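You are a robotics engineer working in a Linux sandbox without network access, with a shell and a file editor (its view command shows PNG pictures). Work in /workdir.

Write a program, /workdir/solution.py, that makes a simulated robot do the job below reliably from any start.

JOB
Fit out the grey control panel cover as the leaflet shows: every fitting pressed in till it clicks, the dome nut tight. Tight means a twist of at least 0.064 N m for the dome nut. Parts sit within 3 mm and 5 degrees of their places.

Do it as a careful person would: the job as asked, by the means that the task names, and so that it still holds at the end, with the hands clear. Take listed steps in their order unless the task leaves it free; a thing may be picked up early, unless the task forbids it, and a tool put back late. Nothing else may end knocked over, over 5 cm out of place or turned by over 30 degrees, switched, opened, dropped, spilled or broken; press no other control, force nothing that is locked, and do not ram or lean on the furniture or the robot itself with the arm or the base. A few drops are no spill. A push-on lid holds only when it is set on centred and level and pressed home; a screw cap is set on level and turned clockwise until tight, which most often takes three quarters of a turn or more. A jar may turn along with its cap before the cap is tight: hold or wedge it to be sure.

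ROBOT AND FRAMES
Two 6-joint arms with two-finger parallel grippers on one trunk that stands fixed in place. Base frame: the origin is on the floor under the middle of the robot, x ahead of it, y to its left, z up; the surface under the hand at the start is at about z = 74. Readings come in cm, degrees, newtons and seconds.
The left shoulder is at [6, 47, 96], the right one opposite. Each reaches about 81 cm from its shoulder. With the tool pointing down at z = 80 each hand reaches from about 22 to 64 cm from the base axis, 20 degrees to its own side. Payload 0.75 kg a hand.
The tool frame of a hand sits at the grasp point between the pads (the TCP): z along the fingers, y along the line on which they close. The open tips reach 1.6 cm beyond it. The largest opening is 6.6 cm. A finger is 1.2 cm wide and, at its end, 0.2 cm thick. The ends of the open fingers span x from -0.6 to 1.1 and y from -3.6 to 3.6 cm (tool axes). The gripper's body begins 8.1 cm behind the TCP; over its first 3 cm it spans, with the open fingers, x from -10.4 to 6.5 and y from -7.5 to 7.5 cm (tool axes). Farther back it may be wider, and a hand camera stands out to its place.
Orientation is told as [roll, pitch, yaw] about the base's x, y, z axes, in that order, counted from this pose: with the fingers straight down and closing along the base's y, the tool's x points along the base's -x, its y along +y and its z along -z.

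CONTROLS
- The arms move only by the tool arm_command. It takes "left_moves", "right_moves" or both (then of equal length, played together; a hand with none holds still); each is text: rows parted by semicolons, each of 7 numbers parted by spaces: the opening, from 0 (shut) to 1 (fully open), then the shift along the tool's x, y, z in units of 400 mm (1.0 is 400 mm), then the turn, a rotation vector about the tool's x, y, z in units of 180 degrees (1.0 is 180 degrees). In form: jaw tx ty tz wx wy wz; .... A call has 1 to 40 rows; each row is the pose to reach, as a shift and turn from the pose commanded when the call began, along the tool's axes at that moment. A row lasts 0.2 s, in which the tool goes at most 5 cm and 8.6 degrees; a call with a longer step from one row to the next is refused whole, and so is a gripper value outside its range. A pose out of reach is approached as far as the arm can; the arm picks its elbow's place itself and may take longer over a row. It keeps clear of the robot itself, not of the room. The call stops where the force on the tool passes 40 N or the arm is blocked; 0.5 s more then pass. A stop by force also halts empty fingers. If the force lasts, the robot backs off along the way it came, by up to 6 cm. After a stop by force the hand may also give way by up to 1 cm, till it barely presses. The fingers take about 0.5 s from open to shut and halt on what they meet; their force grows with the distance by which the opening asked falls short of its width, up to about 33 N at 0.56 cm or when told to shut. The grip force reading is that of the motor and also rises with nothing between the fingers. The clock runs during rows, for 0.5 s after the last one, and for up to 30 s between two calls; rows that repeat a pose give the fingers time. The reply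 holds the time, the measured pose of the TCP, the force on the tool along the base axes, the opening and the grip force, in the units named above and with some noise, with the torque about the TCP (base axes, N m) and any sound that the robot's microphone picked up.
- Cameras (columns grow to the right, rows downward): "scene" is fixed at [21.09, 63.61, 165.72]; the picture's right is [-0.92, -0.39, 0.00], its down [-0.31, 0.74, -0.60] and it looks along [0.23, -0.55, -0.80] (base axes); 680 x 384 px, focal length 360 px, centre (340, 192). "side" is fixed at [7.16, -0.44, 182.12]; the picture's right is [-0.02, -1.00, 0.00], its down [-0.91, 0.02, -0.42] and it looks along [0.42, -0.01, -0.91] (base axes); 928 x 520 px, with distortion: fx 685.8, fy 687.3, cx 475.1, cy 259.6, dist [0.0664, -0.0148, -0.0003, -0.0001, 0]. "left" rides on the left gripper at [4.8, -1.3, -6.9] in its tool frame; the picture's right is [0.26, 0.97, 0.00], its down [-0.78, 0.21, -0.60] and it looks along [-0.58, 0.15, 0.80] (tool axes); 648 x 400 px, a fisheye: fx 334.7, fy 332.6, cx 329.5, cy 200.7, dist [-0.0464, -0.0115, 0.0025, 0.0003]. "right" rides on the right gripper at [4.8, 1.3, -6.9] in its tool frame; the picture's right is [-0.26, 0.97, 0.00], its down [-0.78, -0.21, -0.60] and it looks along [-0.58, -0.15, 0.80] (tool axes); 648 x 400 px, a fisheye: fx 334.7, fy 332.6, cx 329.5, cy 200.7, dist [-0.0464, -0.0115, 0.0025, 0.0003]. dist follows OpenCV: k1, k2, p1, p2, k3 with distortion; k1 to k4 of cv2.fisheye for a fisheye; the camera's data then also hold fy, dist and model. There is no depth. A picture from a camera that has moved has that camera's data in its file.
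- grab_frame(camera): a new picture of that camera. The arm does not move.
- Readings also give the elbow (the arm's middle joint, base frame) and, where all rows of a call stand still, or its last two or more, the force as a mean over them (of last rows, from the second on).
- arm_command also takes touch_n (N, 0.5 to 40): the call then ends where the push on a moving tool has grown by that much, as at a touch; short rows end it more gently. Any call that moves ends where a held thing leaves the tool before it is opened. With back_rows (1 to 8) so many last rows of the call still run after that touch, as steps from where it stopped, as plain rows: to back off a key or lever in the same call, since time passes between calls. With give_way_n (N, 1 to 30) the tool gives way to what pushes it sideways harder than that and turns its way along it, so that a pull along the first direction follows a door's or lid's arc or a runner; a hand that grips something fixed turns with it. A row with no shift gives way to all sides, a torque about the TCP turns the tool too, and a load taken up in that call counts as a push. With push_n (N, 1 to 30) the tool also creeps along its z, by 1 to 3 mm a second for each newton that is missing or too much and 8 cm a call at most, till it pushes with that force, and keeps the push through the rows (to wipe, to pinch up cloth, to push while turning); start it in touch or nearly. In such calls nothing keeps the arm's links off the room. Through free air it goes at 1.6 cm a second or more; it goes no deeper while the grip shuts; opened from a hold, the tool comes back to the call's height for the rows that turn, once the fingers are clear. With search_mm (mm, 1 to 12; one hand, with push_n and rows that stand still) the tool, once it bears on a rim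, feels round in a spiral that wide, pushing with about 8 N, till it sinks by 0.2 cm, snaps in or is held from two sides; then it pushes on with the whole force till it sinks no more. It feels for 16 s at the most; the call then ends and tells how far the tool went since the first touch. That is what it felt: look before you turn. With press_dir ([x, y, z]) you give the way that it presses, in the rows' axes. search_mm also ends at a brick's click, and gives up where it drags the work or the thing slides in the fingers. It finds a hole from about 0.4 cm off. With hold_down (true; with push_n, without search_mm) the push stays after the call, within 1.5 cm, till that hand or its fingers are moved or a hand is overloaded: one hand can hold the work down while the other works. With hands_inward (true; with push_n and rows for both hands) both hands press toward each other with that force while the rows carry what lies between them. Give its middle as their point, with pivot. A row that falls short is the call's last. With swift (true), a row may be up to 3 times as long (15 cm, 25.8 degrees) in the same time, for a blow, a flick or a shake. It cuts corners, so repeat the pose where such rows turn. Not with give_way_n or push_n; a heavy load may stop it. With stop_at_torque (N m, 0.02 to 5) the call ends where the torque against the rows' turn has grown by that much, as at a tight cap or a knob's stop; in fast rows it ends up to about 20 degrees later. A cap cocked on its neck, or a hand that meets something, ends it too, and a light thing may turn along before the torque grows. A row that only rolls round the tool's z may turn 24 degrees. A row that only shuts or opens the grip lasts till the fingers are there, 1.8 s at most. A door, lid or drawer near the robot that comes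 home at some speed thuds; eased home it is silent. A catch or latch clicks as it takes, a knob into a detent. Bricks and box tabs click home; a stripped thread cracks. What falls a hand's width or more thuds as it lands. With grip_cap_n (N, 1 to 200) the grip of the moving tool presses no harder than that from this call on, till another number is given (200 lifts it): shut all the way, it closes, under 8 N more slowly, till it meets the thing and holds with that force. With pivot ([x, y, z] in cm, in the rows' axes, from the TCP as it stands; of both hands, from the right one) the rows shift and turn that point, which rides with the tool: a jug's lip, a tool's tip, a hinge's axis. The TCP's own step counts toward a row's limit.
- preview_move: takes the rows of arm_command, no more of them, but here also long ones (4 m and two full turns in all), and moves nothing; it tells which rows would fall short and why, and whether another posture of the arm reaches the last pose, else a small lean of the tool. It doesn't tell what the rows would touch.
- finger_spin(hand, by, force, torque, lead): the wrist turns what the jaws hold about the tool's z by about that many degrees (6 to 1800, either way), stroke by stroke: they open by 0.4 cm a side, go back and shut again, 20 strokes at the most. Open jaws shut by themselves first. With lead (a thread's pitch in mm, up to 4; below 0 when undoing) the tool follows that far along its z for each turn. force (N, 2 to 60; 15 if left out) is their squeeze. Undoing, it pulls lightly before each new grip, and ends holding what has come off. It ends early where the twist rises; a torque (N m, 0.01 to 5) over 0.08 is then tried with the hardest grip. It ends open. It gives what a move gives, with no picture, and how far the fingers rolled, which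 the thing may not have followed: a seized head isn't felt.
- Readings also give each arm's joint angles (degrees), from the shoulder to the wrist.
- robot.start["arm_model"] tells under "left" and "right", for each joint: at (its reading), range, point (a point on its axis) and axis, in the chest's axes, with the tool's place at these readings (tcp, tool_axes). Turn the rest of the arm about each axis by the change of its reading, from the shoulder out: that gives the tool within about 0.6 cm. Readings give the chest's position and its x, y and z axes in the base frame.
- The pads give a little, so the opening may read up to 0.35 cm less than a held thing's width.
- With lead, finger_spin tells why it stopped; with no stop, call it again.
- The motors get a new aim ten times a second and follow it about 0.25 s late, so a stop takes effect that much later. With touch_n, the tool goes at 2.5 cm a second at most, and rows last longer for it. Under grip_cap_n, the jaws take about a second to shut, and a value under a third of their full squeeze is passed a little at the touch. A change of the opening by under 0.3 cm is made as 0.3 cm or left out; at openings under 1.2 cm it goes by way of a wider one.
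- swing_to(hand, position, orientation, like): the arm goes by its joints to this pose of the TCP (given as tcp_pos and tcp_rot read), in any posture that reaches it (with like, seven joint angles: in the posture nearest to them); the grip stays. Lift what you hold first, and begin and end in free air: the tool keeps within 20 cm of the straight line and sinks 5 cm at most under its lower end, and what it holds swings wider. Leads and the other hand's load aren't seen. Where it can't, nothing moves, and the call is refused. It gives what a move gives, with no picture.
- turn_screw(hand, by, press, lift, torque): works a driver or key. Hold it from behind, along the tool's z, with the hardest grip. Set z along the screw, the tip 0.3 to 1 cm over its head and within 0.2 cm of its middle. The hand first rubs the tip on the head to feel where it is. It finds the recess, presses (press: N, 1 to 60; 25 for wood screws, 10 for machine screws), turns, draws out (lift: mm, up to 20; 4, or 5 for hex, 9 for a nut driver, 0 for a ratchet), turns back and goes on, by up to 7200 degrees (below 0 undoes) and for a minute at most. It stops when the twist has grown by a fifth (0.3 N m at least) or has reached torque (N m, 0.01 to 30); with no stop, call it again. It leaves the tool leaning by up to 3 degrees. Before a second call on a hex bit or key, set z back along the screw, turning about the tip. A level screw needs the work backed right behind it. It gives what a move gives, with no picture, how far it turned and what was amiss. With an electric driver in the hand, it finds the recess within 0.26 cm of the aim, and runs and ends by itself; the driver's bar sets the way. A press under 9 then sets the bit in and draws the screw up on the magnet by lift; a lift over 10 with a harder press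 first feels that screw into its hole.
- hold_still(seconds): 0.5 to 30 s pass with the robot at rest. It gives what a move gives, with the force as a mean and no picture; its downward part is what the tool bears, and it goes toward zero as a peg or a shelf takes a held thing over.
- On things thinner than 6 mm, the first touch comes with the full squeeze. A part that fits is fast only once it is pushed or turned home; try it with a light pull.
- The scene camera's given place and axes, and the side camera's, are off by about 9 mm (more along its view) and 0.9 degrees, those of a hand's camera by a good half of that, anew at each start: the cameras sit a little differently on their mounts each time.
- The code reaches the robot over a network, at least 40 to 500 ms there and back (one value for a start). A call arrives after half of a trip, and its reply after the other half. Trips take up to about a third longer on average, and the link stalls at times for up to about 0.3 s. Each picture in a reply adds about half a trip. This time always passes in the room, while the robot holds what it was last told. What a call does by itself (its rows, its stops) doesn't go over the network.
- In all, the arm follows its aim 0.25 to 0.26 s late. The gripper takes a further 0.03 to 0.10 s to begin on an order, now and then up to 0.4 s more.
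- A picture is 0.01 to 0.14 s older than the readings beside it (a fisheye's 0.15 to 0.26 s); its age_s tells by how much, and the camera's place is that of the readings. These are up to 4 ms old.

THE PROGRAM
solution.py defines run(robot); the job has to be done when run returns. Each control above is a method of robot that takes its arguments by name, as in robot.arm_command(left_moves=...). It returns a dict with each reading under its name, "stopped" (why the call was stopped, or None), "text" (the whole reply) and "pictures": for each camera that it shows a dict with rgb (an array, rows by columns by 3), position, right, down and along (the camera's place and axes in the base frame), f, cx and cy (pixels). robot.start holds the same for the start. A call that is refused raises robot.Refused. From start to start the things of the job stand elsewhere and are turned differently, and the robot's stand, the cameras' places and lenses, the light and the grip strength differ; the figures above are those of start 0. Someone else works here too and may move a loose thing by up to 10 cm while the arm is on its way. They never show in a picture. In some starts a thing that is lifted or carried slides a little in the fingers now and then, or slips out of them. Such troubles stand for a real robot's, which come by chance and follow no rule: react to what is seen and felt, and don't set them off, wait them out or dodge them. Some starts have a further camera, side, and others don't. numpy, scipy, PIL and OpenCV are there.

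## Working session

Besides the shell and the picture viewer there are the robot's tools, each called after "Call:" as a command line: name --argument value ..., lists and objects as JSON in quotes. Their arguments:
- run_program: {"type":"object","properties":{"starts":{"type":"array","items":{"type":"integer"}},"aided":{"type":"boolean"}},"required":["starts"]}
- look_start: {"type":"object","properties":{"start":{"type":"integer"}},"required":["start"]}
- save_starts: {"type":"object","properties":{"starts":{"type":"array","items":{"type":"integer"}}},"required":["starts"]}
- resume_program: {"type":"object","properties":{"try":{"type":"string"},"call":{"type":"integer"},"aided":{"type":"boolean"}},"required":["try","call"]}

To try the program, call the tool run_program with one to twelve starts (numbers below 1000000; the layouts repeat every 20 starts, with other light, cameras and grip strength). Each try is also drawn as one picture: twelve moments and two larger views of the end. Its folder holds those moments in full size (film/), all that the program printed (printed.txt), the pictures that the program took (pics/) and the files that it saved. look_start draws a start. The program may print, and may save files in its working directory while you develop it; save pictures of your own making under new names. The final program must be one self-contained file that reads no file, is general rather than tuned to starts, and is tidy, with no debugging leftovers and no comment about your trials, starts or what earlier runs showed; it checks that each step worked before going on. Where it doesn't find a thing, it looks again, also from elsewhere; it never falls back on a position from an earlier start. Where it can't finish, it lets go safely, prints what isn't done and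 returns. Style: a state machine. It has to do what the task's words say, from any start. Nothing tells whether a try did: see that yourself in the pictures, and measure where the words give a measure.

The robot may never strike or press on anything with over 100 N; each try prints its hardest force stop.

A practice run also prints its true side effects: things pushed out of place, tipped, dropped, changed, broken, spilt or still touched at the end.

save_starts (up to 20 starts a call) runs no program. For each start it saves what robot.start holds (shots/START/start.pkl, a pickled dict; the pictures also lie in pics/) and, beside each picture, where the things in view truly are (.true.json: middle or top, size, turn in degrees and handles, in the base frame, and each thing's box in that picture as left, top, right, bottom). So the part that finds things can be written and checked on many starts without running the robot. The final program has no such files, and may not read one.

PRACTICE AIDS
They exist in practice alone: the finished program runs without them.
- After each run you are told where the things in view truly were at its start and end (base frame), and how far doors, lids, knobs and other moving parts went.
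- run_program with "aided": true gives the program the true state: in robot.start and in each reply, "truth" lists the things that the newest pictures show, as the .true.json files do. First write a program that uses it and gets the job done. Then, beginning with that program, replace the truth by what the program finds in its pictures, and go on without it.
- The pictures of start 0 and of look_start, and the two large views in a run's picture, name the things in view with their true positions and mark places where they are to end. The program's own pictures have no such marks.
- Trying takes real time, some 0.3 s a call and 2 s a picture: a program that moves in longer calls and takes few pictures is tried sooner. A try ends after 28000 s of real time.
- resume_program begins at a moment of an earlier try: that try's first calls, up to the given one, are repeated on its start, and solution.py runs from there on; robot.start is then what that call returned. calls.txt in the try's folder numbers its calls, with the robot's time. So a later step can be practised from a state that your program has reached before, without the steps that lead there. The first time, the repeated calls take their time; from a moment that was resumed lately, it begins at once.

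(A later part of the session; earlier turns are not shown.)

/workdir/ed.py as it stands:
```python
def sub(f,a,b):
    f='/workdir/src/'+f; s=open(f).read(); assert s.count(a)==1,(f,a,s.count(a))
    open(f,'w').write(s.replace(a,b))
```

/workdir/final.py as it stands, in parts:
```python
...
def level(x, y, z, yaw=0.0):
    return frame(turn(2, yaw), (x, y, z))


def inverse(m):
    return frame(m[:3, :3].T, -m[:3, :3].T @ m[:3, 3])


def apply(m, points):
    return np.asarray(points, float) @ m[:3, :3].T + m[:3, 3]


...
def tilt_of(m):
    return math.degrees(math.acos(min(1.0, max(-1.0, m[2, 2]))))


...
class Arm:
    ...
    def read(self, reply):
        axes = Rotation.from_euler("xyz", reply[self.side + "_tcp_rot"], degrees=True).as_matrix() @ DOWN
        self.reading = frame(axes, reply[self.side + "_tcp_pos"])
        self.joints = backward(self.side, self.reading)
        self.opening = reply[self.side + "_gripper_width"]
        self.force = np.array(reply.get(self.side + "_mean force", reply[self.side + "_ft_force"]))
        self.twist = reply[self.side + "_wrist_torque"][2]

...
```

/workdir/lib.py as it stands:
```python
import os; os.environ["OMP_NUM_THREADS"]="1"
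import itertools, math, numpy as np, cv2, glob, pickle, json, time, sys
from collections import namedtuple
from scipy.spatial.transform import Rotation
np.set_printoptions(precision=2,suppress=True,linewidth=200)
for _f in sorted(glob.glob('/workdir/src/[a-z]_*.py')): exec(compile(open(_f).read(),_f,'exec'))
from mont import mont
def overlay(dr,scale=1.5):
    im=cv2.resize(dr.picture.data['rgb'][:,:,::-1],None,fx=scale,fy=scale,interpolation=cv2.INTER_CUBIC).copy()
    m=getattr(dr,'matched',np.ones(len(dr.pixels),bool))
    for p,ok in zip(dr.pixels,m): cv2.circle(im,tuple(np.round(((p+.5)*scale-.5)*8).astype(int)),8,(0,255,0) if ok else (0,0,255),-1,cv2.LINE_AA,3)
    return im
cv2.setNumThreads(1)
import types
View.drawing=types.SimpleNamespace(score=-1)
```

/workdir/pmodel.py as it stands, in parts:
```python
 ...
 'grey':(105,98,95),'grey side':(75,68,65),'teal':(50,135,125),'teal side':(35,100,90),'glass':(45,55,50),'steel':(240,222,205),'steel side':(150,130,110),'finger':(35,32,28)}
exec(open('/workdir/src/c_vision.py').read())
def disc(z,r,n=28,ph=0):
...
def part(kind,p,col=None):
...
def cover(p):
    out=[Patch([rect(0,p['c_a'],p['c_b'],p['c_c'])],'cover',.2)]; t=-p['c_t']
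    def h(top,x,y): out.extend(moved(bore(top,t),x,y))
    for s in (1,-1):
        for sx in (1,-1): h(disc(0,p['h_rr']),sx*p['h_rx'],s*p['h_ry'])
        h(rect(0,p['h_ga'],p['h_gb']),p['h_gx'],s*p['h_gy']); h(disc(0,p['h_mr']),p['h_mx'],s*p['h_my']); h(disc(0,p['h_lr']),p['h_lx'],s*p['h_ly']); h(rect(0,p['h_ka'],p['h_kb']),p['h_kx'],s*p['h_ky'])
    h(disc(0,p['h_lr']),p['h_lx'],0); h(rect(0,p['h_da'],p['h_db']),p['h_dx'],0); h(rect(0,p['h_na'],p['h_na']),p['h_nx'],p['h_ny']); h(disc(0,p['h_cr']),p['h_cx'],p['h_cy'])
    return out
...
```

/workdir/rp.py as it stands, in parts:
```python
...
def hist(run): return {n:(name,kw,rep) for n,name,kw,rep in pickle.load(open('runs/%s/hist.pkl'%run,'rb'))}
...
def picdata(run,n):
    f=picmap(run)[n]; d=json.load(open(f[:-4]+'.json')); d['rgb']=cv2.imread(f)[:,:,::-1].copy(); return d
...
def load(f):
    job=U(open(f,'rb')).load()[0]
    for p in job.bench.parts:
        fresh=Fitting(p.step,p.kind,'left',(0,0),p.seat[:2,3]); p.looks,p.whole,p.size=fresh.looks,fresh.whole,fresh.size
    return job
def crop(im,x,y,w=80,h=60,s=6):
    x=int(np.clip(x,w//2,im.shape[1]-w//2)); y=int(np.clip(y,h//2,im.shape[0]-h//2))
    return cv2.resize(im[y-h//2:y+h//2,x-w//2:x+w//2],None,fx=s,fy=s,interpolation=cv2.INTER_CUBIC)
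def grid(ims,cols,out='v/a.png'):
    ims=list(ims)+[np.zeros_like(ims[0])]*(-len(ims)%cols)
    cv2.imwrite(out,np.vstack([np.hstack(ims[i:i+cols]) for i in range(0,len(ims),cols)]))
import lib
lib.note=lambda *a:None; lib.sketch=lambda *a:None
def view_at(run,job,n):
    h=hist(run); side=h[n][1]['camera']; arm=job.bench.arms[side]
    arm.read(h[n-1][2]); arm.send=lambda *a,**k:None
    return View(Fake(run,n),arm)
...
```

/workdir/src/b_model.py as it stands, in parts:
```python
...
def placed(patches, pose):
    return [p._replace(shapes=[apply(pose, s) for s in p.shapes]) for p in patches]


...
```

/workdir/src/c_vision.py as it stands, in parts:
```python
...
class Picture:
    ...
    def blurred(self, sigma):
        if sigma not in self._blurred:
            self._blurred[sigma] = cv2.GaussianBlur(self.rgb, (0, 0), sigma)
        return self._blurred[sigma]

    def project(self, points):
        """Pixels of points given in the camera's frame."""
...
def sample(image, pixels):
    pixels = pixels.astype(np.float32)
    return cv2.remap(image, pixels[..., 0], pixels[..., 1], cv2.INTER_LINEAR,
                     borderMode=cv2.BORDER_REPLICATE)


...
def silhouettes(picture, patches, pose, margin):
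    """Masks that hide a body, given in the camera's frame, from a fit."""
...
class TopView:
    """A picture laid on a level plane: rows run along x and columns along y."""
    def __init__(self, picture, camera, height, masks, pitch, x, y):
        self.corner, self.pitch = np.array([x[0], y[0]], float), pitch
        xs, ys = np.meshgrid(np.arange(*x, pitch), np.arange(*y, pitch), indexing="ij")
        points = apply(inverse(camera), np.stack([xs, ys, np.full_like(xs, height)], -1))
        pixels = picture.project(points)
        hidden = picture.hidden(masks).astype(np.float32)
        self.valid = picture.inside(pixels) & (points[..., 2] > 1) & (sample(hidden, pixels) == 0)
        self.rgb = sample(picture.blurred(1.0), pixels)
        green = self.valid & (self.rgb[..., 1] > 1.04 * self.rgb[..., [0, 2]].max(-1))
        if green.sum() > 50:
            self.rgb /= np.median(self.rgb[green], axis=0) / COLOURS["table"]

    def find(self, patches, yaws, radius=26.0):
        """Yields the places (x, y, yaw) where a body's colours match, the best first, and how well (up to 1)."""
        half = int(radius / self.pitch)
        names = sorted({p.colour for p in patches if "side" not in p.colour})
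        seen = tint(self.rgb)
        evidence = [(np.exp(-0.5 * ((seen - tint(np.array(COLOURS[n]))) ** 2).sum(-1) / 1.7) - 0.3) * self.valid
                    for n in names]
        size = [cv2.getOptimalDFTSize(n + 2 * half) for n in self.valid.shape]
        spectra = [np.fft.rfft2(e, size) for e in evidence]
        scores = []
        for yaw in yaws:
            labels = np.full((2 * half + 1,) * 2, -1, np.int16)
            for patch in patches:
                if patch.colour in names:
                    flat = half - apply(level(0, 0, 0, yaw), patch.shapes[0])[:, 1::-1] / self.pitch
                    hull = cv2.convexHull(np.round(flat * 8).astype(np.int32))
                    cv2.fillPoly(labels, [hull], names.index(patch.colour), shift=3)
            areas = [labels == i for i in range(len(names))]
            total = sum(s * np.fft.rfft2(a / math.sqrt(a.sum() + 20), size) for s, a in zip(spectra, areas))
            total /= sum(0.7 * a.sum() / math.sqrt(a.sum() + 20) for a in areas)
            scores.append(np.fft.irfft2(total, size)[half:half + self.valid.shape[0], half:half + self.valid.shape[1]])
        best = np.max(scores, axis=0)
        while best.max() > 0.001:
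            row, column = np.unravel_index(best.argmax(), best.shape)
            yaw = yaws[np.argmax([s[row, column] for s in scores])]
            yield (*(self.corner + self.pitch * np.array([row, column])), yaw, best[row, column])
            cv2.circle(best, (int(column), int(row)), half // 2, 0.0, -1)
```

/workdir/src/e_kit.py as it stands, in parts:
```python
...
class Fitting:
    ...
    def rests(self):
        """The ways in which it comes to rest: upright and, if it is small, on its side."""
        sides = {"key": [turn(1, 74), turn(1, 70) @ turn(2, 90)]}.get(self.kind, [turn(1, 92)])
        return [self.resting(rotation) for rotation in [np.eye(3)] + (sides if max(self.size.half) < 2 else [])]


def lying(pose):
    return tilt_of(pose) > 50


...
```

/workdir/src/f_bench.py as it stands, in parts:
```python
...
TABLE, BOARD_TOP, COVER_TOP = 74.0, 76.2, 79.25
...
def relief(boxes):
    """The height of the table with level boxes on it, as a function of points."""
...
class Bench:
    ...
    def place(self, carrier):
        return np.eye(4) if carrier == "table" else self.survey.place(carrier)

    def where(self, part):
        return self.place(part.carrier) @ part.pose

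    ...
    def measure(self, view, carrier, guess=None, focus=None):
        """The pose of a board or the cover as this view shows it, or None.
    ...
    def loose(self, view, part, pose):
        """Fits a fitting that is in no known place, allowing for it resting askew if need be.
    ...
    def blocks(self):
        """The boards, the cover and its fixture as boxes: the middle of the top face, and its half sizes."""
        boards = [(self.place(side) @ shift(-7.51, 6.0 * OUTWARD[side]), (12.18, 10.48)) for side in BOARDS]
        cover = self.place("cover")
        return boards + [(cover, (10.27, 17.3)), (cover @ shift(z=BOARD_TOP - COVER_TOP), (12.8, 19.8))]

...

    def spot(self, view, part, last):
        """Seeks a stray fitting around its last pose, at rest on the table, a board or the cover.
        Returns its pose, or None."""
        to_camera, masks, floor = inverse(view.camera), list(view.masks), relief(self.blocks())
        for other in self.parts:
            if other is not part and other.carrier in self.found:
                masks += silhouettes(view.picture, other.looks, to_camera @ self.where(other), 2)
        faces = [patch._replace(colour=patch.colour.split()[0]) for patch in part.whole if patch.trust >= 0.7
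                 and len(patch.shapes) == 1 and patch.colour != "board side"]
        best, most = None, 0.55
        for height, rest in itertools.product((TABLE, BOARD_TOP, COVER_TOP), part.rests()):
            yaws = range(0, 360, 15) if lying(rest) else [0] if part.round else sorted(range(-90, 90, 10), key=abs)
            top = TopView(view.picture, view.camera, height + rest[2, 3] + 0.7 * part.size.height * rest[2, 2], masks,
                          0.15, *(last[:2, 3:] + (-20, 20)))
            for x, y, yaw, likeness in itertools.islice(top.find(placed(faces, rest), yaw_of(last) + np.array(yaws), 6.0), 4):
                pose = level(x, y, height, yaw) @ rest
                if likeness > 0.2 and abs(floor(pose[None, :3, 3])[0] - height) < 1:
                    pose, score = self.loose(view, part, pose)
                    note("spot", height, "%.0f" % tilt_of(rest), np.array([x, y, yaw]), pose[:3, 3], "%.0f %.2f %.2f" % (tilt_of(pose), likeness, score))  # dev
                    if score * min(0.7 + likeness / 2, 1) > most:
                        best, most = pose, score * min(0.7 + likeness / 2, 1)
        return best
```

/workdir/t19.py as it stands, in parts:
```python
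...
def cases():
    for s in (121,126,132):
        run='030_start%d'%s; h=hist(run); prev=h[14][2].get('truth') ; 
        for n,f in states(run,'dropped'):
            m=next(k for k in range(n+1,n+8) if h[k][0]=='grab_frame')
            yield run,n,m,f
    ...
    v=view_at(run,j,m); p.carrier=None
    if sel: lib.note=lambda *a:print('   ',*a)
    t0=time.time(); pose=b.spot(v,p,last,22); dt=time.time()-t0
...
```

```bash
cd /workdir && python3 - <<'E'
from ed import sub
sub('c_vision.py','''    def find(self, patches, yaws, radius=26.0):
        """Yields the places (x, y, yaw) where a body's colours match, the best first, and how well (up to 1)."""
''','''    def find(self, patches, yaws, radius=26.0, rim=0):
        """Yields the places (x, y, yaw) where a body's colours match, the best first, and how well (up to 1).
        With a `rim` (pixels), the same colours just around the body count against it."""
''')
sub('c_vision.py','''            total = sum(s * np.fft.rfft2(a / math.sqrt(a.sum() + 20), size) for s, a in zip(spectra, areas))
''','''            around = (cv2.dilate((labels >= 0).astype(np.uint8), None, iterations=rim) > 0) & (labels < 0)
            kernels = [(a - around * a.sum() / (around.sum() + 1)) / math.sqrt(a.sum() + 20) for a in areas]
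            total = sum(s * np.fft.rfft2(k, size) for s, k in zip(spectra, kernels))
''')
s=open('src/f_bench.py').read()
i=s.index('    def spot(self')
s=s[:i]+'''    def spot(self, view, part, last, distance):
        """Seeks a stray fitting within a distance of its last pose, at rest on the table, a board or the cover.
        Returns its pose, or None."""
        to_camera, masks, floor = inverse(view.camera), list(view.masks), relief(self.blocks())
        for other in self.parts:
            if other is not part and other.carrier in self.found:
                masks += silhouettes(view.picture, other.looks, to_camera @ self.where(other), 2)
        faces = [patch._replace(colour=patch.colour.split()[0]) for patch in part.whole
                 if patch.trust > 0 and len(patch.shapes) == 1 and patch.colour != "board side"]
        likely = []
        for height, rest in itertools.product((TABLE, BOARD_TOP, COVER_TOP), part.rests()):
            yaws = [0] if part.round and abs(rest[2, 2]) > 0.9 else range(0, 360 if lying(rest) else 180, 10)
            top = TopView(view.picture, view.camera, height + apply(rest, (0, 0, 0.8 * part.size.height))[2], masks,
                          0.15, *(last[:2, 3:] + (-distance, distance)))
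            for x, y, yaw, likeness in itertools.islice(top.find(placed(faces, rest), yaws, 7.0, 4), 6):
                if abs(floor(np.array([[x, y, 0]]))[0] - height) < 1:
                    likely.append((likeness, level(x, y, height, yaw) @ rest))
        best, most = None, 0.8
        for likeness, pose in sorted(likely, key=lambda entry: -entry[0])[:7]:
            pose, score = self.loose(view, part, pose)
            note("spot", pose[:3, 3], "%.0f %.2f %.2f" % (tilt_of(pose), likeness, score))  # dev
            if score + min(likeness, 0.6) > most:
                best, most = pose, score + min(likeness, 0.6)
        return best
'''
open('src/f_bench.py','w').write(s)
E
time python3 t19.py 2>&1 | cut -c1-130
```

```text
0 rivet [52.85 23.95 77.04] 92 err [-0.45  0.35 -0.26] tilt 71 1.5s
1 rivet [33.01 37.26 77.35] 0 err [-1.19  0.36  1.35] tilt 0 1.3s
2 rivet [ 43.84 -19.67  77.35] 0 err [-0.26  0.23  0.05] tilt 0 1.5s
3 rivet [ 44.86 -19.77  75.15] 0 err [ 0.76  0.13 -2.15] tilt 0 1.4s
4 grille [ 65.65 -23.93  75.  ] 0 err [-0.05  0.17  0.  ] tilt 0 1.9s
5 grommet [53.05 -8.19 80.34] 89 err [-0.35  0.31  0.54] tilt 25 1.7s
6 grille [50.91 36.18 76.91] 11 err [-0.59  0.18 -0.19] tilt 14 1.0s
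7 grommet [44.27 44.19 77.15] 0 err [-0.73  0.19  0.05] tilt 0 1.2s
8 green lamp [53.24  6.18 80.65] 0 err [-0.56  0.28  0.05] tilt 0 1.5s
9 yellow lamp NONE [52.74 18.02] [([53.8, 5.9, 80.6], 0)]
10 red lamp [ 49.41 -23.74  77.6 ] 0 err [-1.09 -0.04  1.2 ] tilt 0 1.8s
11 key [ 52.87 -19.42  75.13] 74 err [ 1.07 -0.82 -0.07] tilt 74 2.2s
12 key [38.72 33.57 77.52] 0 err [-1.38  0.07  1.32] tilt 0 2.2s
13 gland [38.67 39.5  77.75] 0 err [-0.73  0.1   0.05] tilt 0 1.7s
14 bezel [57.5   7.13 80.25] 0 err [-0.5   0.23  0.05] tilt 0 0.8s
15 collar [ 48.42 -34.59  77.05] 0 err [-0.28  0.11  0.05] tilt 0 0.7s
16 stop button [ 45.28 -17.97  75.52] 79  1.6s
17 window [43.11 -6.04 80.27] 0  1.1s
18 nut [49.83 35.3  77.58] 92  1.7s
19 rivet [49.77 27.72 75.15] 0 err [ 0.47 -0.38  0.05] tilt 180 1.3s
20 rivet [50.39 27.31 74.84] 92 err [ 1.09 -0.79 -0.26] tilt 180 1.2s
21 rivet [ 54.9  -14.83  77.35] 0 err [ 0.2  -0.43 -0.45] tilt 0 1.3s
22 rivet [ 55.06 -14.98  77.35] 0 err [ 0.36 -0.58 -0.45] tilt 0 1.4s
23 grille [ 59.83 -24.73  77.2 ] 0 err [-0.27 -0.83  1.  ] tilt 0 1.6s
24 grommet [ 53.51 -10.26  80.2 ] 0 err [ 0.11 -0.66  0.1 ] tilt 0 2.0s
25 grille [58.08 35.98 77.2 ] 0 err [ 0.48 -0.62  1.  ] tilt 0 1.8s
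26 grommet [53.68 17.72 80.64] 92 err [ 0.38 -0.68  0.74] tilt 28 2.1s
27 green lamp NONE [54.94  7.56] []
28 yellow lamp [55.16 10.96 80.65] 0 err [ 0.56 -0.64  0.05] tilt 0 1.6s
29 red lamp [53.1  16.23 81.16] 89 err [-1.5   4.63  0.56] tilt 0 1.2s
30 key [49.67 -7.09 80.57] 0 err [ 0.07 -0.59  0.07] tilt 0 3.2s
31 key [46.29 31.22 77.32] 74 err [ 0.99 -0.38 -0.08] tilt 74 2.1s
32 gland [57.63 34.26 77.75] 0 err [ 8.53 13.96 -2.95] tilt 0 1.6s
33 bezel [66.61 15.53 74.7 ] 4 err [ 4.91 -3.07 -5.5 ] tilt 0 0.9s
34 collar [ 49.6  -18.01  74.85] 0 err [ 0.2  -0.41 -0.55] tilt 30 0.6s
35 stop button [ 43.48 -35.71  77.75] 0  1.7s
36 window [38.51 -1.16 75.02] 0  1.2s
37 nut [57.68 17.73 80.62] 92  1.8s
38 rivet [46.15 36.1  77.35] 0 err [-1.35 -0.5   1.35] tilt 0 0.9s
39 rivet [37.23 23.74 74.84] 92 err [-0.47 -0.16  0.04] tilt 92 0.9s
40 rivet [ 58.19 -10.55  80.4 ] 0 err [-0.41  0.05  0.  ] tilt 0 0.8s
41 rivet [ 57.93 -10.48  80.4 ] 0 err [-0.67  0.12  0.  ] tilt 0 1.0s
42 grille [ 50.5  -27.61  77.2 ] 0 err [-0.8   0.09  1.  ] tilt 0 1.0s
43 grommet [ 48.34 -23.52  77.15] 0 err [-0.16  0.08  0.05] tilt 0 1.3s
44 grille NONE [58.33 14.74] [([58.7, 14.4, 79.7], 10)]
45 grommet [48.59 25.55 75.39] 92 err [-8.91 -1.55  0.19] tilt 90 2.1s
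46 green lamp [58.19 35.2  77.6 ] 0 err [-0.41  0.2   0.  ] tilt 0 1.9s
47 yellow lamp [56.76 29.9  77.25] 92 err [-0.54  0.2   0.05] tilt 96 1.8s
48 red lamp [ 45.36 -21.8   77.6 ] 0 err [0.06 0.   0.  ] tilt 0 1.8s
49 key [ 46.13 -11.68  80.57] 0 err [-0.07  0.02  0.07] tilt 0 3.0s
50 key [52.55 29.99 77.53] 0 err [-0.45  0.09  0.03] tilt 0 2.3s
51 gland [47.81 26.48 75.33] 92 err [-1.69  9.58 -5.37] tilt 0 2.5s
52 bezel [63.72 26.33 74.37] 20 err [-8.88  2.33 -0.63] tilt 180 1.2s
53 collar [ 49.82 -18.77  74.85] 0 err [0.02 0.13 0.05] tilt 0 0.6s
54 stop button [48.35 -5.39 80.8 ] 0  1.8s
55 window NONE [38.36 -2.11] []
56 nut [49.22 44.49 77.1 ] 0  1.5s
real	1m34.230s
user	1m31.816s
sys	0m2.175s
```

```bash
cd /workdir && python3 t19.py 9 18 29 32 33 37 44 45 51 55 2>&1 | cut -c1-110; python3 - <<'E'
import sys; sys.argv=['x']
exec(open('/workdir/t19.py').read().split('ims=[]')[0])
ims=[]
for i,(run,n,m,f) in enumerate(cases()):
    if i in (9,18,32,33,37,44,51,55,45):
        im=picdata(run,m)['rgb'][:,:,::-1].copy(); ims.append(cv2.putText(cv2.resize(im,None,fx=.75,fy=.75),str(i),(2,20),0,0.7,(255,255,255)))
grid(ims,3)
E
```

```text
    spot [46.2  31.16 75.06] 92 0.28 0.19
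    spot [52.81 25.09 75.06] 92 0.25 0.19
    spot [58.66 25.14 75.06] 92 0.24 0.33
    spot [56.78 32.2  75.06] 92 0.23 0.32
    spot [58.19  2.63 79.88] 91 0.23 0.44
    spot [43.29 15.95 80.21] 5 0.22 0.03
    spot [48.19 25.05 75.06] 92 0.22 0.35
9 yellow lamp NONE [52.74 18.02] [([53.8, 5.9, 80.6], 0)]
    spot [68.1  23.04 75.41] 92 0.60 0.38
    spot [68.63 23.38 73.62] 1 0.52 0.34
    spot [50.71 35.13 77.61] 92 0.51 0.53
    spot [52.52  8.14 80.66] 92 0.50 0.24
    spot [52.46  9.71 79.25] 0 0.50 0.24
    spot [49.69 34.7  76.2 ] 0 0.47 0.51
    spot [54.6  -4.14 80.66] 92 0.45 0.03
18 nut [49.83 35.3  77.58] 92  1.1s
    spot [53.48 10.46 80.31] 92 0.39 0.39
    spot [53.25 16.36 81.16] 89 0.38 0.53
    spot [11.17 12.9  75.06] 92 0.36 0.00
    spot [11.17  2.56 75.06] 92 0.33 0.00
    spot [11.18  8.09 75.06] 92 0.33 0.00
    spot [14.38 11.39 75.06] 92 0.31 0.12
    spot [34.66 -1.87 75.06] 92 0.30 0.31
29 red lamp [53.1  16.23 81.16] 89 err [-1.5   4.63  0.56] tilt 0 1.7s
    spot [58.63 34.49 77.07] 92 0.42 0.24
    spot [49.64 19.84 80.59] 92 0.40 0.44
    spot [55.08 11.62 81.65] 90 0.38 0.27
    spot [39.54 22.73 75.34] 92 0.37 0.13
    spot [42.73 16.19 77.5 ] 92 0.37 0.10
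    spot [57.63 34.26 77.4 ] 0 0.36 0.67
    spot [51.99 25.96 74.9 ] 93 0.35 0.13
32 gland [57.63 34.26 77.75] 0 err [ 8.53 13.96 -2.95] tilt 0 2.5s
    spot [66.61 15.53 74.7 ] 4 0.58 0.51
    spot [64.41 15.78 77.32] 10 0.51 0.52
    spot [62.98 16.11 80.25] 0 0.46 0.53
    spot [55.74 25.83 75.  ] 0 0.36 0.46
    spot [70.01 15.63 74.69] 9 0.36 0.54
    spot [60.55 17.7  80.25] 0 0.34 0.46
33 bezel [66.61 15.53 74.7 ] 4 err [ 4.91 -3.07 -5.5 ] tilt 0 0.8s
    spot [56.78 17.75 80.66] 92 0.61 0.33
    spot [60.63 21.78 77.27] 93 0.61 0.25
    spot [57.38 17.68 79.25] 0 0.57 0.26
    spot [54.28 20.37 80.66] 92 0.56 0.33
    spot [56.59 12.77 80.66] 92 0.55 0.13
    spot [51.72 19.71 78.41] 10 0.52 0.32
    spot [54.98 13.13 79.25] 0 0.50 0.27
37 nut [57.68 17.73 80.62] 92  1.2s
    spot [58.61 20.94 80.25] 0 0.21 0.13
    spot [51.93 30.7  77.2 ] 0 0.20 0.27
    spot [45.01  4.46 80.25] 0 0.20 0.13
    spot [45.13  0.05 80.25] 0 0.19 0.11
    spot [77.86 20.43 75.49] 2 0.19 0.29
    spot [64.5  28.44 75.  ] 0 0.17 0.22
    spot [44.98  8.05 80.25] 0 0.17 0.13
44 grille NONE [58.33 14.74] [([58.7, 14.4, 79.7], 10)]
    spot [57.31 27.21 75.39] 92 0.50 0.37
    spot [48.59 25.6  75.39] 92 0.49 0.41
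    spot [51.64 27.23 75.39] 92 0.46 0.38
    spot [57.46  9.21 80.06] 1 0.45 0.28
    spot [59.28  9.51 81.42] 93 0.33 0.09
    spot [49.43 23.23 77.59] 92 0.32 0.33
    spot [45.81 22.83 77.59] 92 0.32 0.18
45 grommet [48.59 25.55 75.39] 92 err [-8.91 -1.55  0.19] tilt 90 1.3s
    spot [51.75 26.86 75.34] 92 0.47 0.33
    spot [47.69 26.81 75.34] 92 0.46 0.34
    spot [38.12 21.86 75.34] 92 0.43 0.33
    spot [47.27 26.2  75.57] 4 0.39 0.27
    spot [50.87 26.87 75.2 ] 0 0.39 0.36
    spot [39.29 25.47 75.34] 92 0.37 0.09
    spot [38.65 21.5  75.2 ] 0 0.37 0.25
51 gland [47.81 26.48 75.33] 92 err [-1.69  9.58 -5.37] tilt 0 1.5s
    spot [ 43.87 -18.89  75.35] 0 0.25 0.36
    spot [38.25 -0.15 75.35] 0 0.20 0.25
    spot [ 38.3  -14.76  75.35] 0 0.19 0.18
    spot [38.1   4.23 75.35] 0 0.18 0.16
    spot [ 40.58 -17.12  75.35] 0 0.17 0.59
    spot [38.03  7.69 75.35] 0 0.17 0.21
55 window NONE [38.36 -2.11] []
```

View /workdir/v/a.png

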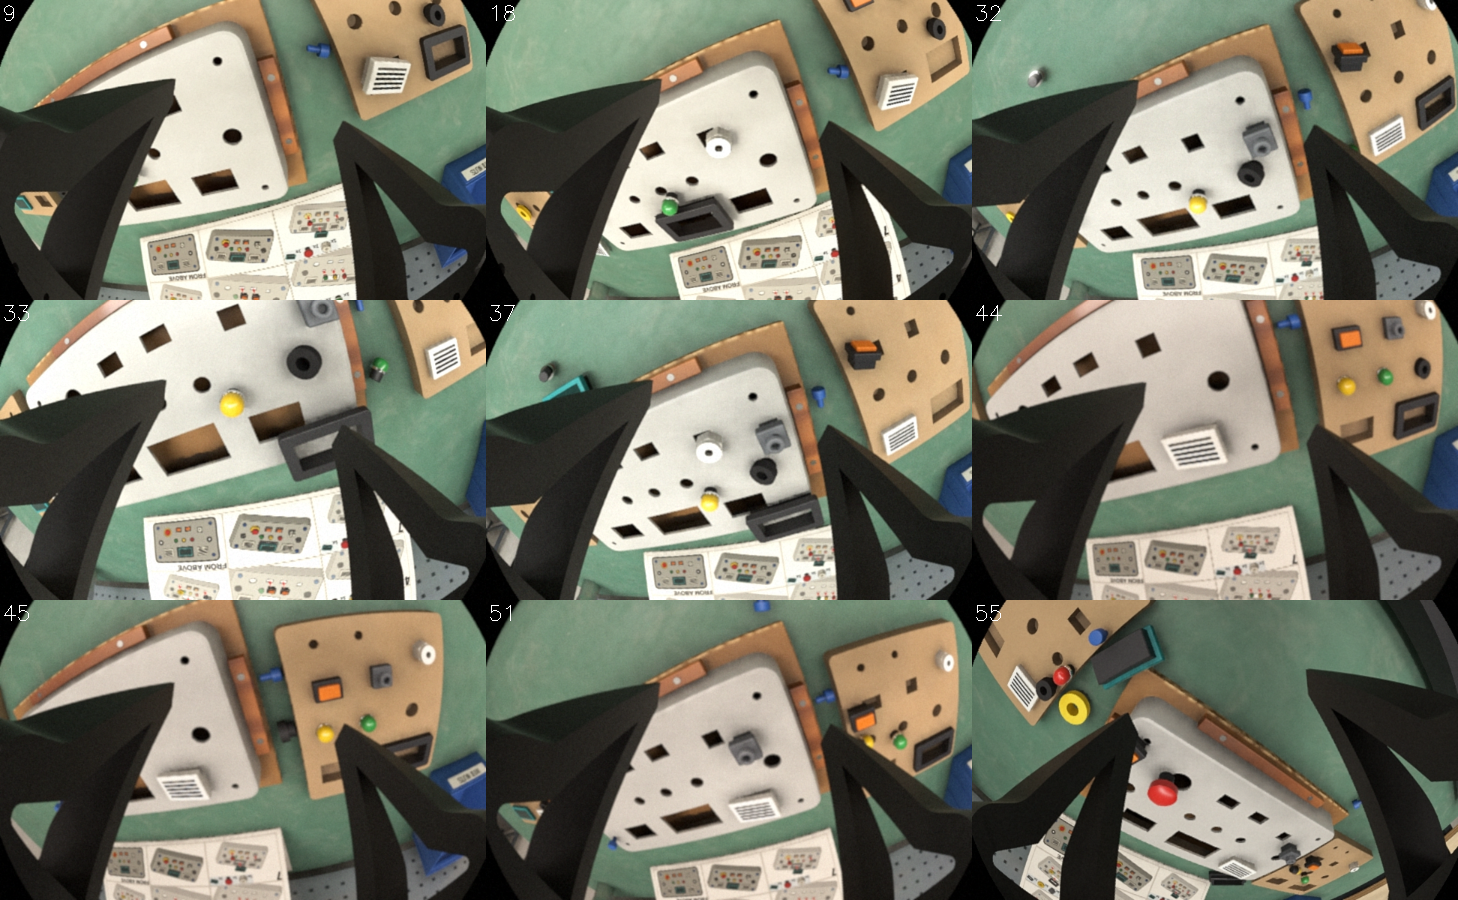

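```bash
cd /workdir && python3 - <<'E'
from ed import sub
sub('c_vision.py','''        self.rgb = sample(picture.blurred(1.0), pixels)
        green = self.valid & (self.rgb[..., 1] > 1.04 * self.rgb[..., [0, 2]].max(-1))
        if green.sum() > 50:
''','''        self.rgb = sample(picture.blurred(1.0), pixels) / picture.gain
        green = self.valid & (self.rgb[..., 1] > 1.04 * self.rgb[..., [0, 2]].max(-1))
        if green.sum() > 50 and (picture.gain == 1).all():       # the table stands in for a known colour
''')
E
cat > t20.py <<'E'
# colours of stray parts after the gain from the cover
import sys; sys.argv=['x']
exec(open('/workdir/t19.py').read().split('ims=[]')[0])
for i,(run,n,m,f) in enumerate(cases()):
    j=load(f); p=j.part; b=j.bench
    if p.kind not in ('gland','nut','grille','bezel'): continue
    last=j.arm.pose@p.pose; h=hist(run)
    v=view_at(run,j,m); p.carrier=None
    r=[(c,b.measure(v,c) is not None,v.picture.gain.round(2)) for c in (j.arm.side,'cover')]
    print(i,p.kind,r)
E
python3 t20.py
```

```text
4 grille [('right', True, array([1.27, 1.31, 1.33], dtype=float32)), ('cover', True, array([1.18, 1.28, 1.3 ], dtype=float32))]
6 grille [('left', True, array([0.99, 1.07, 1.11], dtype=float32)), ('cover', True, array([1.14, 1.24, 1.29], dtype=float32))]
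13 gland [('left', True, array([1.02, 1.11, 1.15], dtype=float32)), ('cover', True, array([1.13, 1.23, 1.27], dtype=float32))]
14 bezel [('left', True, array([0.92, 1.04, 1.09], dtype=float32)), ('cover', True, array([0.98, 1.05, 1.08], dtype=float32))]
18 nut [('left', True, array([1.  , 1.09, 1.12], dtype=float32)), ('cover', True, array([1.12, 1.21, 1.25], dtype=float32))]
23 grille [('right', True, array([0.91, 1.12, 1.24], dtype=float32)), ('cover', True, array([1.13, 1.31, 1.46], dtype=float32))]
25 grille [('left', True, array([1.02, 1.12, 1.19], dtype=float32)), ('cover', True, array([1.17, 1.28, 1.35], dtype=float32))]
32 gland [('left', True, array([1.05, 1.14, 1.22], dtype=float32)), ('cover', True, array([1.07, 1.16, 1.22], dtype=float32))]
33 bezel [('left', True, array([1.11, 1.22, 1.3 ], dtype=float32)), ('cover', True, array([1.08, 1.18, 1.24], dtype=float32))]
37 nut [('left', True, array([1.08, 1.18, 1.26], dtype=float32)), ('cover', True, array([1.07, 1.16, 1.21], dtype=float32))]
42 grille [('right', True, array([0.75, 0.8 , 0.82], dtype=float32)), ('cover', True, array([0.75, 0.8 , 0.82], dtype=float32))]
44 grille [('left', True, array([0.94, 0.99, 1.02], dtype=float32)), ('cover', True, array([0.98, 1.02, 1.06], dtype=float32))]
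51 gland [('left', True, array([1.01, 1.05, 1.1 ], dtype=float32)), ('cover', True, array([0.99, 1.03, 1.07], dtype=float32))]
52 bezel [('left', True, array([0.9 , 0.95, 0.97], dtype=float32)), ('cover', True, array([0.93, 0.97, 1.02], dtype=float32))]
56 nut [('left', True, array([0.95, 0.99, 1.04], dtype=float32)), ('cover', True, array([0.95, 0.99, 1.03], dtype=float32))]
```

```bash
cd /workdir && python3 - <<'E'
s=open('src/f_bench.py').read()
i=s.index('    def spot(self')
s=s[:i]+'''    def spot(self, view, part, last, distance):
        """Seeks a stray fitting within a distance of its last pose, at rest on the table, a board or the cover.
        Returns its pose, or None."""
        to_camera, masks, floor = inverse(view.camera), list(view.masks), relief(self.blocks())
        for other in self.parts:
            if other is not part and other.carrier in self.found:
                masks += silhouettes(view.picture, other.looks, to_camera @ self.where(other), 2)
        faces = [patch._replace(colour=patch.colour.split()[0].replace("steel", "white")) for patch in part.whole
                 if patch.trust > 0 and len(patch.shapes) == 1 and patch.colour != "board side"]
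        best, most = None, 0.75
        for height, rest in itertools.product((TABLE, BOARD_TOP, COVER_TOP), part.rests()):
            yaws = [0] if part.round and not lying(rest) else range(0, 360 if lying(rest) else 180, 10)
            top = TopView(view.picture, view.camera, height + apply(rest, (0, 0, 0.8 * part.size.height))[2], masks,
                          0.15, *(last[:2, 3:] + (-distance, distance)))
            places = (place for place in itertools.islice(top.find(placed(faces, rest), yaws, 7.0, 4), 12)
                      if place[3] > 0.12 and abs(floor(np.array([place]))[0] - height) < 1)
            for x, y, yaw, likeness in itertools.islice(places, 3):
                pose, score = self.loose(view, part, level(x, y, height, yaw) @ rest)
                merit = score + 0.5 * min(likeness, 0.6) - 0.008 * math.dist((x, y), last[:2, 3]) + 0.1 * (not lying(rest))
                note("spot", pose[:3, 3], "%.0f %.2f %.2f %.2f" % (tilt_of(pose), likeness, score, merit))  # dev
                if merit > most:
                    best, most = pose, merit
        return best
'''
open('src/f_bench.py','w').write(s)
s=open('t19.py').read()
s=s.replace("    if sel: lib.note","    for c in (j.arm.side,'cover'): b.measure(v,c)\n    if sel: lib.note=lambda *a:print('   ',*a) if float(a[-1].split()[-1])>0.55 else None\n    if 0: lib.note")
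s=s.replace("    j=load(f); p=j.part;","    lib.note=lambda *a:None\n    j=load(f); p=j.part;")
open('t19.py','w').write(s)
E
time python3 t19.py 2>&1 | cut -c1-130
```

```text
0 rivet [52.83 23.95 77.04] 92 err [-0.47  0.35 -0.26] tilt 71 1.2s
1 rivet [32.96 37.26 77.35] 0 err [-1.24  0.36  1.35] tilt 0 1.3s
2 rivet [ 43.77 -19.67  77.35] 0 err [-0.33  0.23  0.05] tilt 0 1.0s
3 rivet [ 43.75 -19.66  77.35] 0 err [-0.35  0.24  0.05] tilt 0 1.4s
4 grille [ 65.64 -23.89  75.  ] 0 err [-0.06  0.21  0.  ] tilt 0 1.2s
5 grommet NONE [52.75 -8.34] [([53.4, -8.5, 79.8], 25)]
6 grille [50.9  36.17 76.89] 11 err [-0.6   0.17 -0.21] tilt 14 2.3s
7 grommet [44.26 44.2  77.15] 0 err [-0.74  0.2   0.05] tilt 0 1.7s
8 green lamp [53.23  6.17 80.65] 0 err [-0.57  0.27  0.05] tilt 0 1.4s
9 yellow lamp NONE [52.74 18.02] [([53.8, 5.9, 80.6], 0)]
10 red lamp [ 49.41 -23.7   77.6 ] 0 err [-1.09 -0.    1.2 ] tilt 0 1.5s
11 key [ 51.47 -18.37  75.12] 74 err [-0.33  0.23 -0.08] tilt 74 5.3s
12 key [38.74 33.57 77.52] 0 err [-1.36  0.07  1.32] tilt 0 3.8s
13 gland [38.67 39.49 77.75] 0 err [-0.73  0.09  0.05] tilt 0 2.3s
14 bezel NONE [56.58  5.53] [([58.0, 6.9, 80.2], 0)]
15 collar [ 48.43 -34.58  77.05] 0 err [-0.27  0.12  0.05] tilt 0 0.3s
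16 stop button [ 45.26 -17.96  75.51] 79  1.6s
17 window [43.09 -6.02 80.27] 0  0.9s
18 nut NONE [47.79 14.25] []
19 rivet [49.78 27.64 75.15] 0 err [ 0.48 -0.46  0.05] tilt 180 1.3s
20 rivet [50.52 27.35 74.84] 92 err [ 1.22 -0.75 -0.26] tilt 180 1.4s
21 rivet [ 54.85 -14.84  77.35] 0 err [ 0.15 -0.44 -0.45] tilt 0 1.1s
22 rivet [ 55.03 -14.96  77.35] 0 err [ 0.33 -0.56 -0.45] tilt 0 1.5s
23 grille [ 59.48 -24.77  77.2 ] 0 err [-0.62 -0.87  1.  ] tilt 0 1.9s
24 grommet [ 53.23 -10.49  80.64] 92 err [-0.17 -0.89  0.54] tilt 0 2.2s
25 grille [58.14 36.   77.2 ] 0 err [ 0.54 -0.6   1.  ] tilt 0 1.8s
26 grommet [53.58 17.79 80.2 ] 0 err [ 0.28 -0.61  0.3 ] tilt 28 3.0s
27 green lamp NONE [54.94  7.56] []
28 yellow lamp [55.14 10.94 80.65] 0 err [ 0.54 -0.66  0.05] tilt 0 1.5s
29 red lamp NONE [33.01  2.94] [([33.7, -1.7, 75.4], 163)]
30 key [49.68 -7.11 80.58] 0 err [ 0.08 -0.61  0.08] tilt 0 4.5s
31 key [46.29 31.21 77.32] 74 err [ 0.99 -0.39 -0.08] tilt 74 5.4s
32 gland [49.76 19.82 80.8 ] 0 err [ 0.66 -0.48  0.1 ] tilt 0 4.0s
33 bezel [66.61 15.52 74.69] 4 err [ 4.91 -3.08 -5.51] tilt 0 1.6s
34 collar [ 49.59 -18.    74.85] 0 err [ 0.19 -0.4  -0.55] tilt 30 0.6s
35 stop button [ 43.44 -35.72  77.75] 0  1.5s
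36 window [38.51 -1.2  75.02] 0  1.0s
37 nut NONE [48.93 13.44] []
38 rivet [46.13 36.3  77.35] 0 err [-1.37 -0.3   1.35] tilt 0 1.4s
39 rivet [37.26 23.8  74.84] 92 err [-0.44 -0.1   0.04] tilt 92 1.4s
40 rivet [ 58.22 -10.42  80.4 ] 0 err [-0.38  0.18  0.  ] tilt 0 1.5s
41 rivet [ 39.08 -19.88  77.35] 0 err [-0.22 -0.08  0.05] tilt 0 1.6s
42 grille [ 50.62 -27.57  77.2 ] 0 err [-0.68  0.13  1.  ] tilt 0 1.1s
43 grommet [ 48.38 -23.48  77.15] 0 err [-0.12  0.12  0.05] tilt 0 2.0s
44 grille NONE [58.33 14.74] [([58.7, 14.4, 79.7], 10)]
45 grommet NONE [53.86 20.87] [([57.5, 27.1, 75.2], 90)]
46 green lamp [58.11 35.18 77.6 ] 0 err [-0.49  0.18  0.  ] tilt 0 1.7s
47 yellow lamp [46.56  7.76 80.31] 92 err [-10.74 -21.94   3.11] tilt 96 1.5s
48 red lamp [ 45.37 -21.78  77.6 ] 0 err [0.07 0.02 0.  ] tilt 0 1.8s
49 key [ 46.14 -11.66  80.57] 0 err [-0.06  0.04  0.07] tilt 0 5.8s
50 key [52.49 29.98 77.53] 0 err [-0.51  0.08  0.03] tilt 0 3.8s
51 gland [49.01 17.01 80.8 ] 0 err [-0.49  0.11  0.1 ] tilt 0 2.4s
52 bezel NONE [62.18 10.93] [([72.6, 24.0, 75.0], 180)]
53 collar [ 49.82 -18.75  74.85] 0 err [0.02 0.15 0.05] tilt 0 0.2s
54 stop button [48.35 -5.38 80.8 ] 0  1.5s
55 window NONE [38.36 -2.11] []
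56 nut [49.16 44.46 77.1 ] 0  0.8s
real	2m4.061s
user	2m1.989s
sys	0m2.040s
```

```bash
cd /workdir && sed -i 's/>0.55 else/>0.45 else/' t19.py && python3 t19.py 14 18 33 37 44 55 5 2>&1 | cut -c1-110; cat > t21.py <<'E'
import sys; sys.argv=['x']
exec(open('/workdir/t19.py').read().split('ims=[]')[0])
ims=[]
G={18:(49.0,13.5,79.25),37:(49.3,14.0,79.25),44:(58.1,14.6,79.6),14:(57.5,7.1,80.25),33:(62.2,17.8,80.25),5:(52.9,-8.2,79.8)}
for i,(run,n,m,f) in enumerate(cases()):
    if i not in G: continue
    j=load(f); p=j.part; b=j.bench; v=view_at(run,j,m); p.carrier=None
    for c in (j.arm.side,'cover'): b.measure(v,c)
    pose,score=b.loose(v,p,level(*G[i],0)); print(i,p.kind,pose[:3,3],'%.0f %.2f'%(tilt_of(pose),score))
    q=v.picture.project(apply(inverse(v.camera),pose[:3,3])); ims.append(crop(overlay(v.drawing,3),*(q*3),400,300,1))
grid(ims,3)
E
python3 t21.py
```

```text
    spot [ 48.45 -19.23  75.39] 92 0.38 0.48 0.57
    spot [ 49.62 -22.84  77.1 ] 0 0.30 0.34 0.47
    spot [57.06 -4.34 80.15] 0 0.37 0.48 0.71
    spot [53.   -8.17 80.43] 90 0.41 0.52 0.72
5 grommet NONE [52.75 -8.34] [([53.4, -8.5, 79.8], 25)]
    spot [74.92 11.31 75.  ] 0 0.19 0.44 0.49
    spot [56.42  8.84 80.52] 15 0.45 0.37 0.66
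    spot [56.33  5.22 80.27] 9 0.36 0.38 0.65
14 bezel NONE [56.58  5.53] [([58.0, 6.9, 80.2], 0)]
    spot [51.33 34.47 76.2 ] 0 0.41 0.51 0.65
    spot [63.96 11.14 76.2 ] 0 0.41 0.30 0.48
    spot [63.49 10.05 77.2 ] 94 0.44 0.38 0.47
    spot [52.4  35.11 77.61] 92 0.43 0.50 0.55
    spot [59.51 11.79 80.29] 94 0.44 0.40 0.52
18 nut NONE [47.79 14.25] []
    spot [66.61 15.52 74.69] 4 0.54 0.50 0.79
    spot [55.75 25.81 75.  ] 0 0.35 0.45 0.57
    spot [69.99 15.62 74.68] 9 0.31 0.56 0.71
    spot [64.41 15.77 77.32] 10 0.48 0.52 0.78
    spot [62.97 16.1  80.25] 0 0.43 0.54 0.78
    spot [60.54 17.68 80.25] 0 0.35 0.46 0.66
33 bezel [66.61 15.52 74.69] 4 err [ 4.91 -3.08 -5.51] tilt 0 1.1s
    spot [57.96 34.21 76.2 ] 0 0.46 0.50 0.65
    spot [56.84 33.76 77.9 ] 91 0.52 0.52 0.61
    spot [59.96 34.47 77.1 ] 94 0.46 0.46 0.50
    spot [48.65 21.89 77.61] 92 0.41 0.37 0.51
    spot [57.54  9.91 78.43] 5 0.44 0.31 0.55
    spot [46.82 20.62 79.25] 0 0.42 0.24 0.49
    spot [46.86 21.77 80.66] 92 0.46 0.35 0.52
37 nut NONE [48.93 13.44] []
44 grille NONE [58.33 14.74] [([58.7, 14.4, 79.7], 10)]
    spot [38.26 -0.15 75.35] 0 0.22 0.27 0.46
55 window NONE [38.36 -2.11] []
5 grommet [52.85 -8.33 79.8 ] 0 0.73
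14 bezel [57.49  7.1  80.25] 0 0.76
18 nut [48.59 14.6  78.37] 8 0.58
33 bezel [62.41 17.78 80.26] 0 0.95
37 nut [49.1  13.74 79.25] 0 0.87
44 grille [58.08 14.48 79.52] 8 0.71
```

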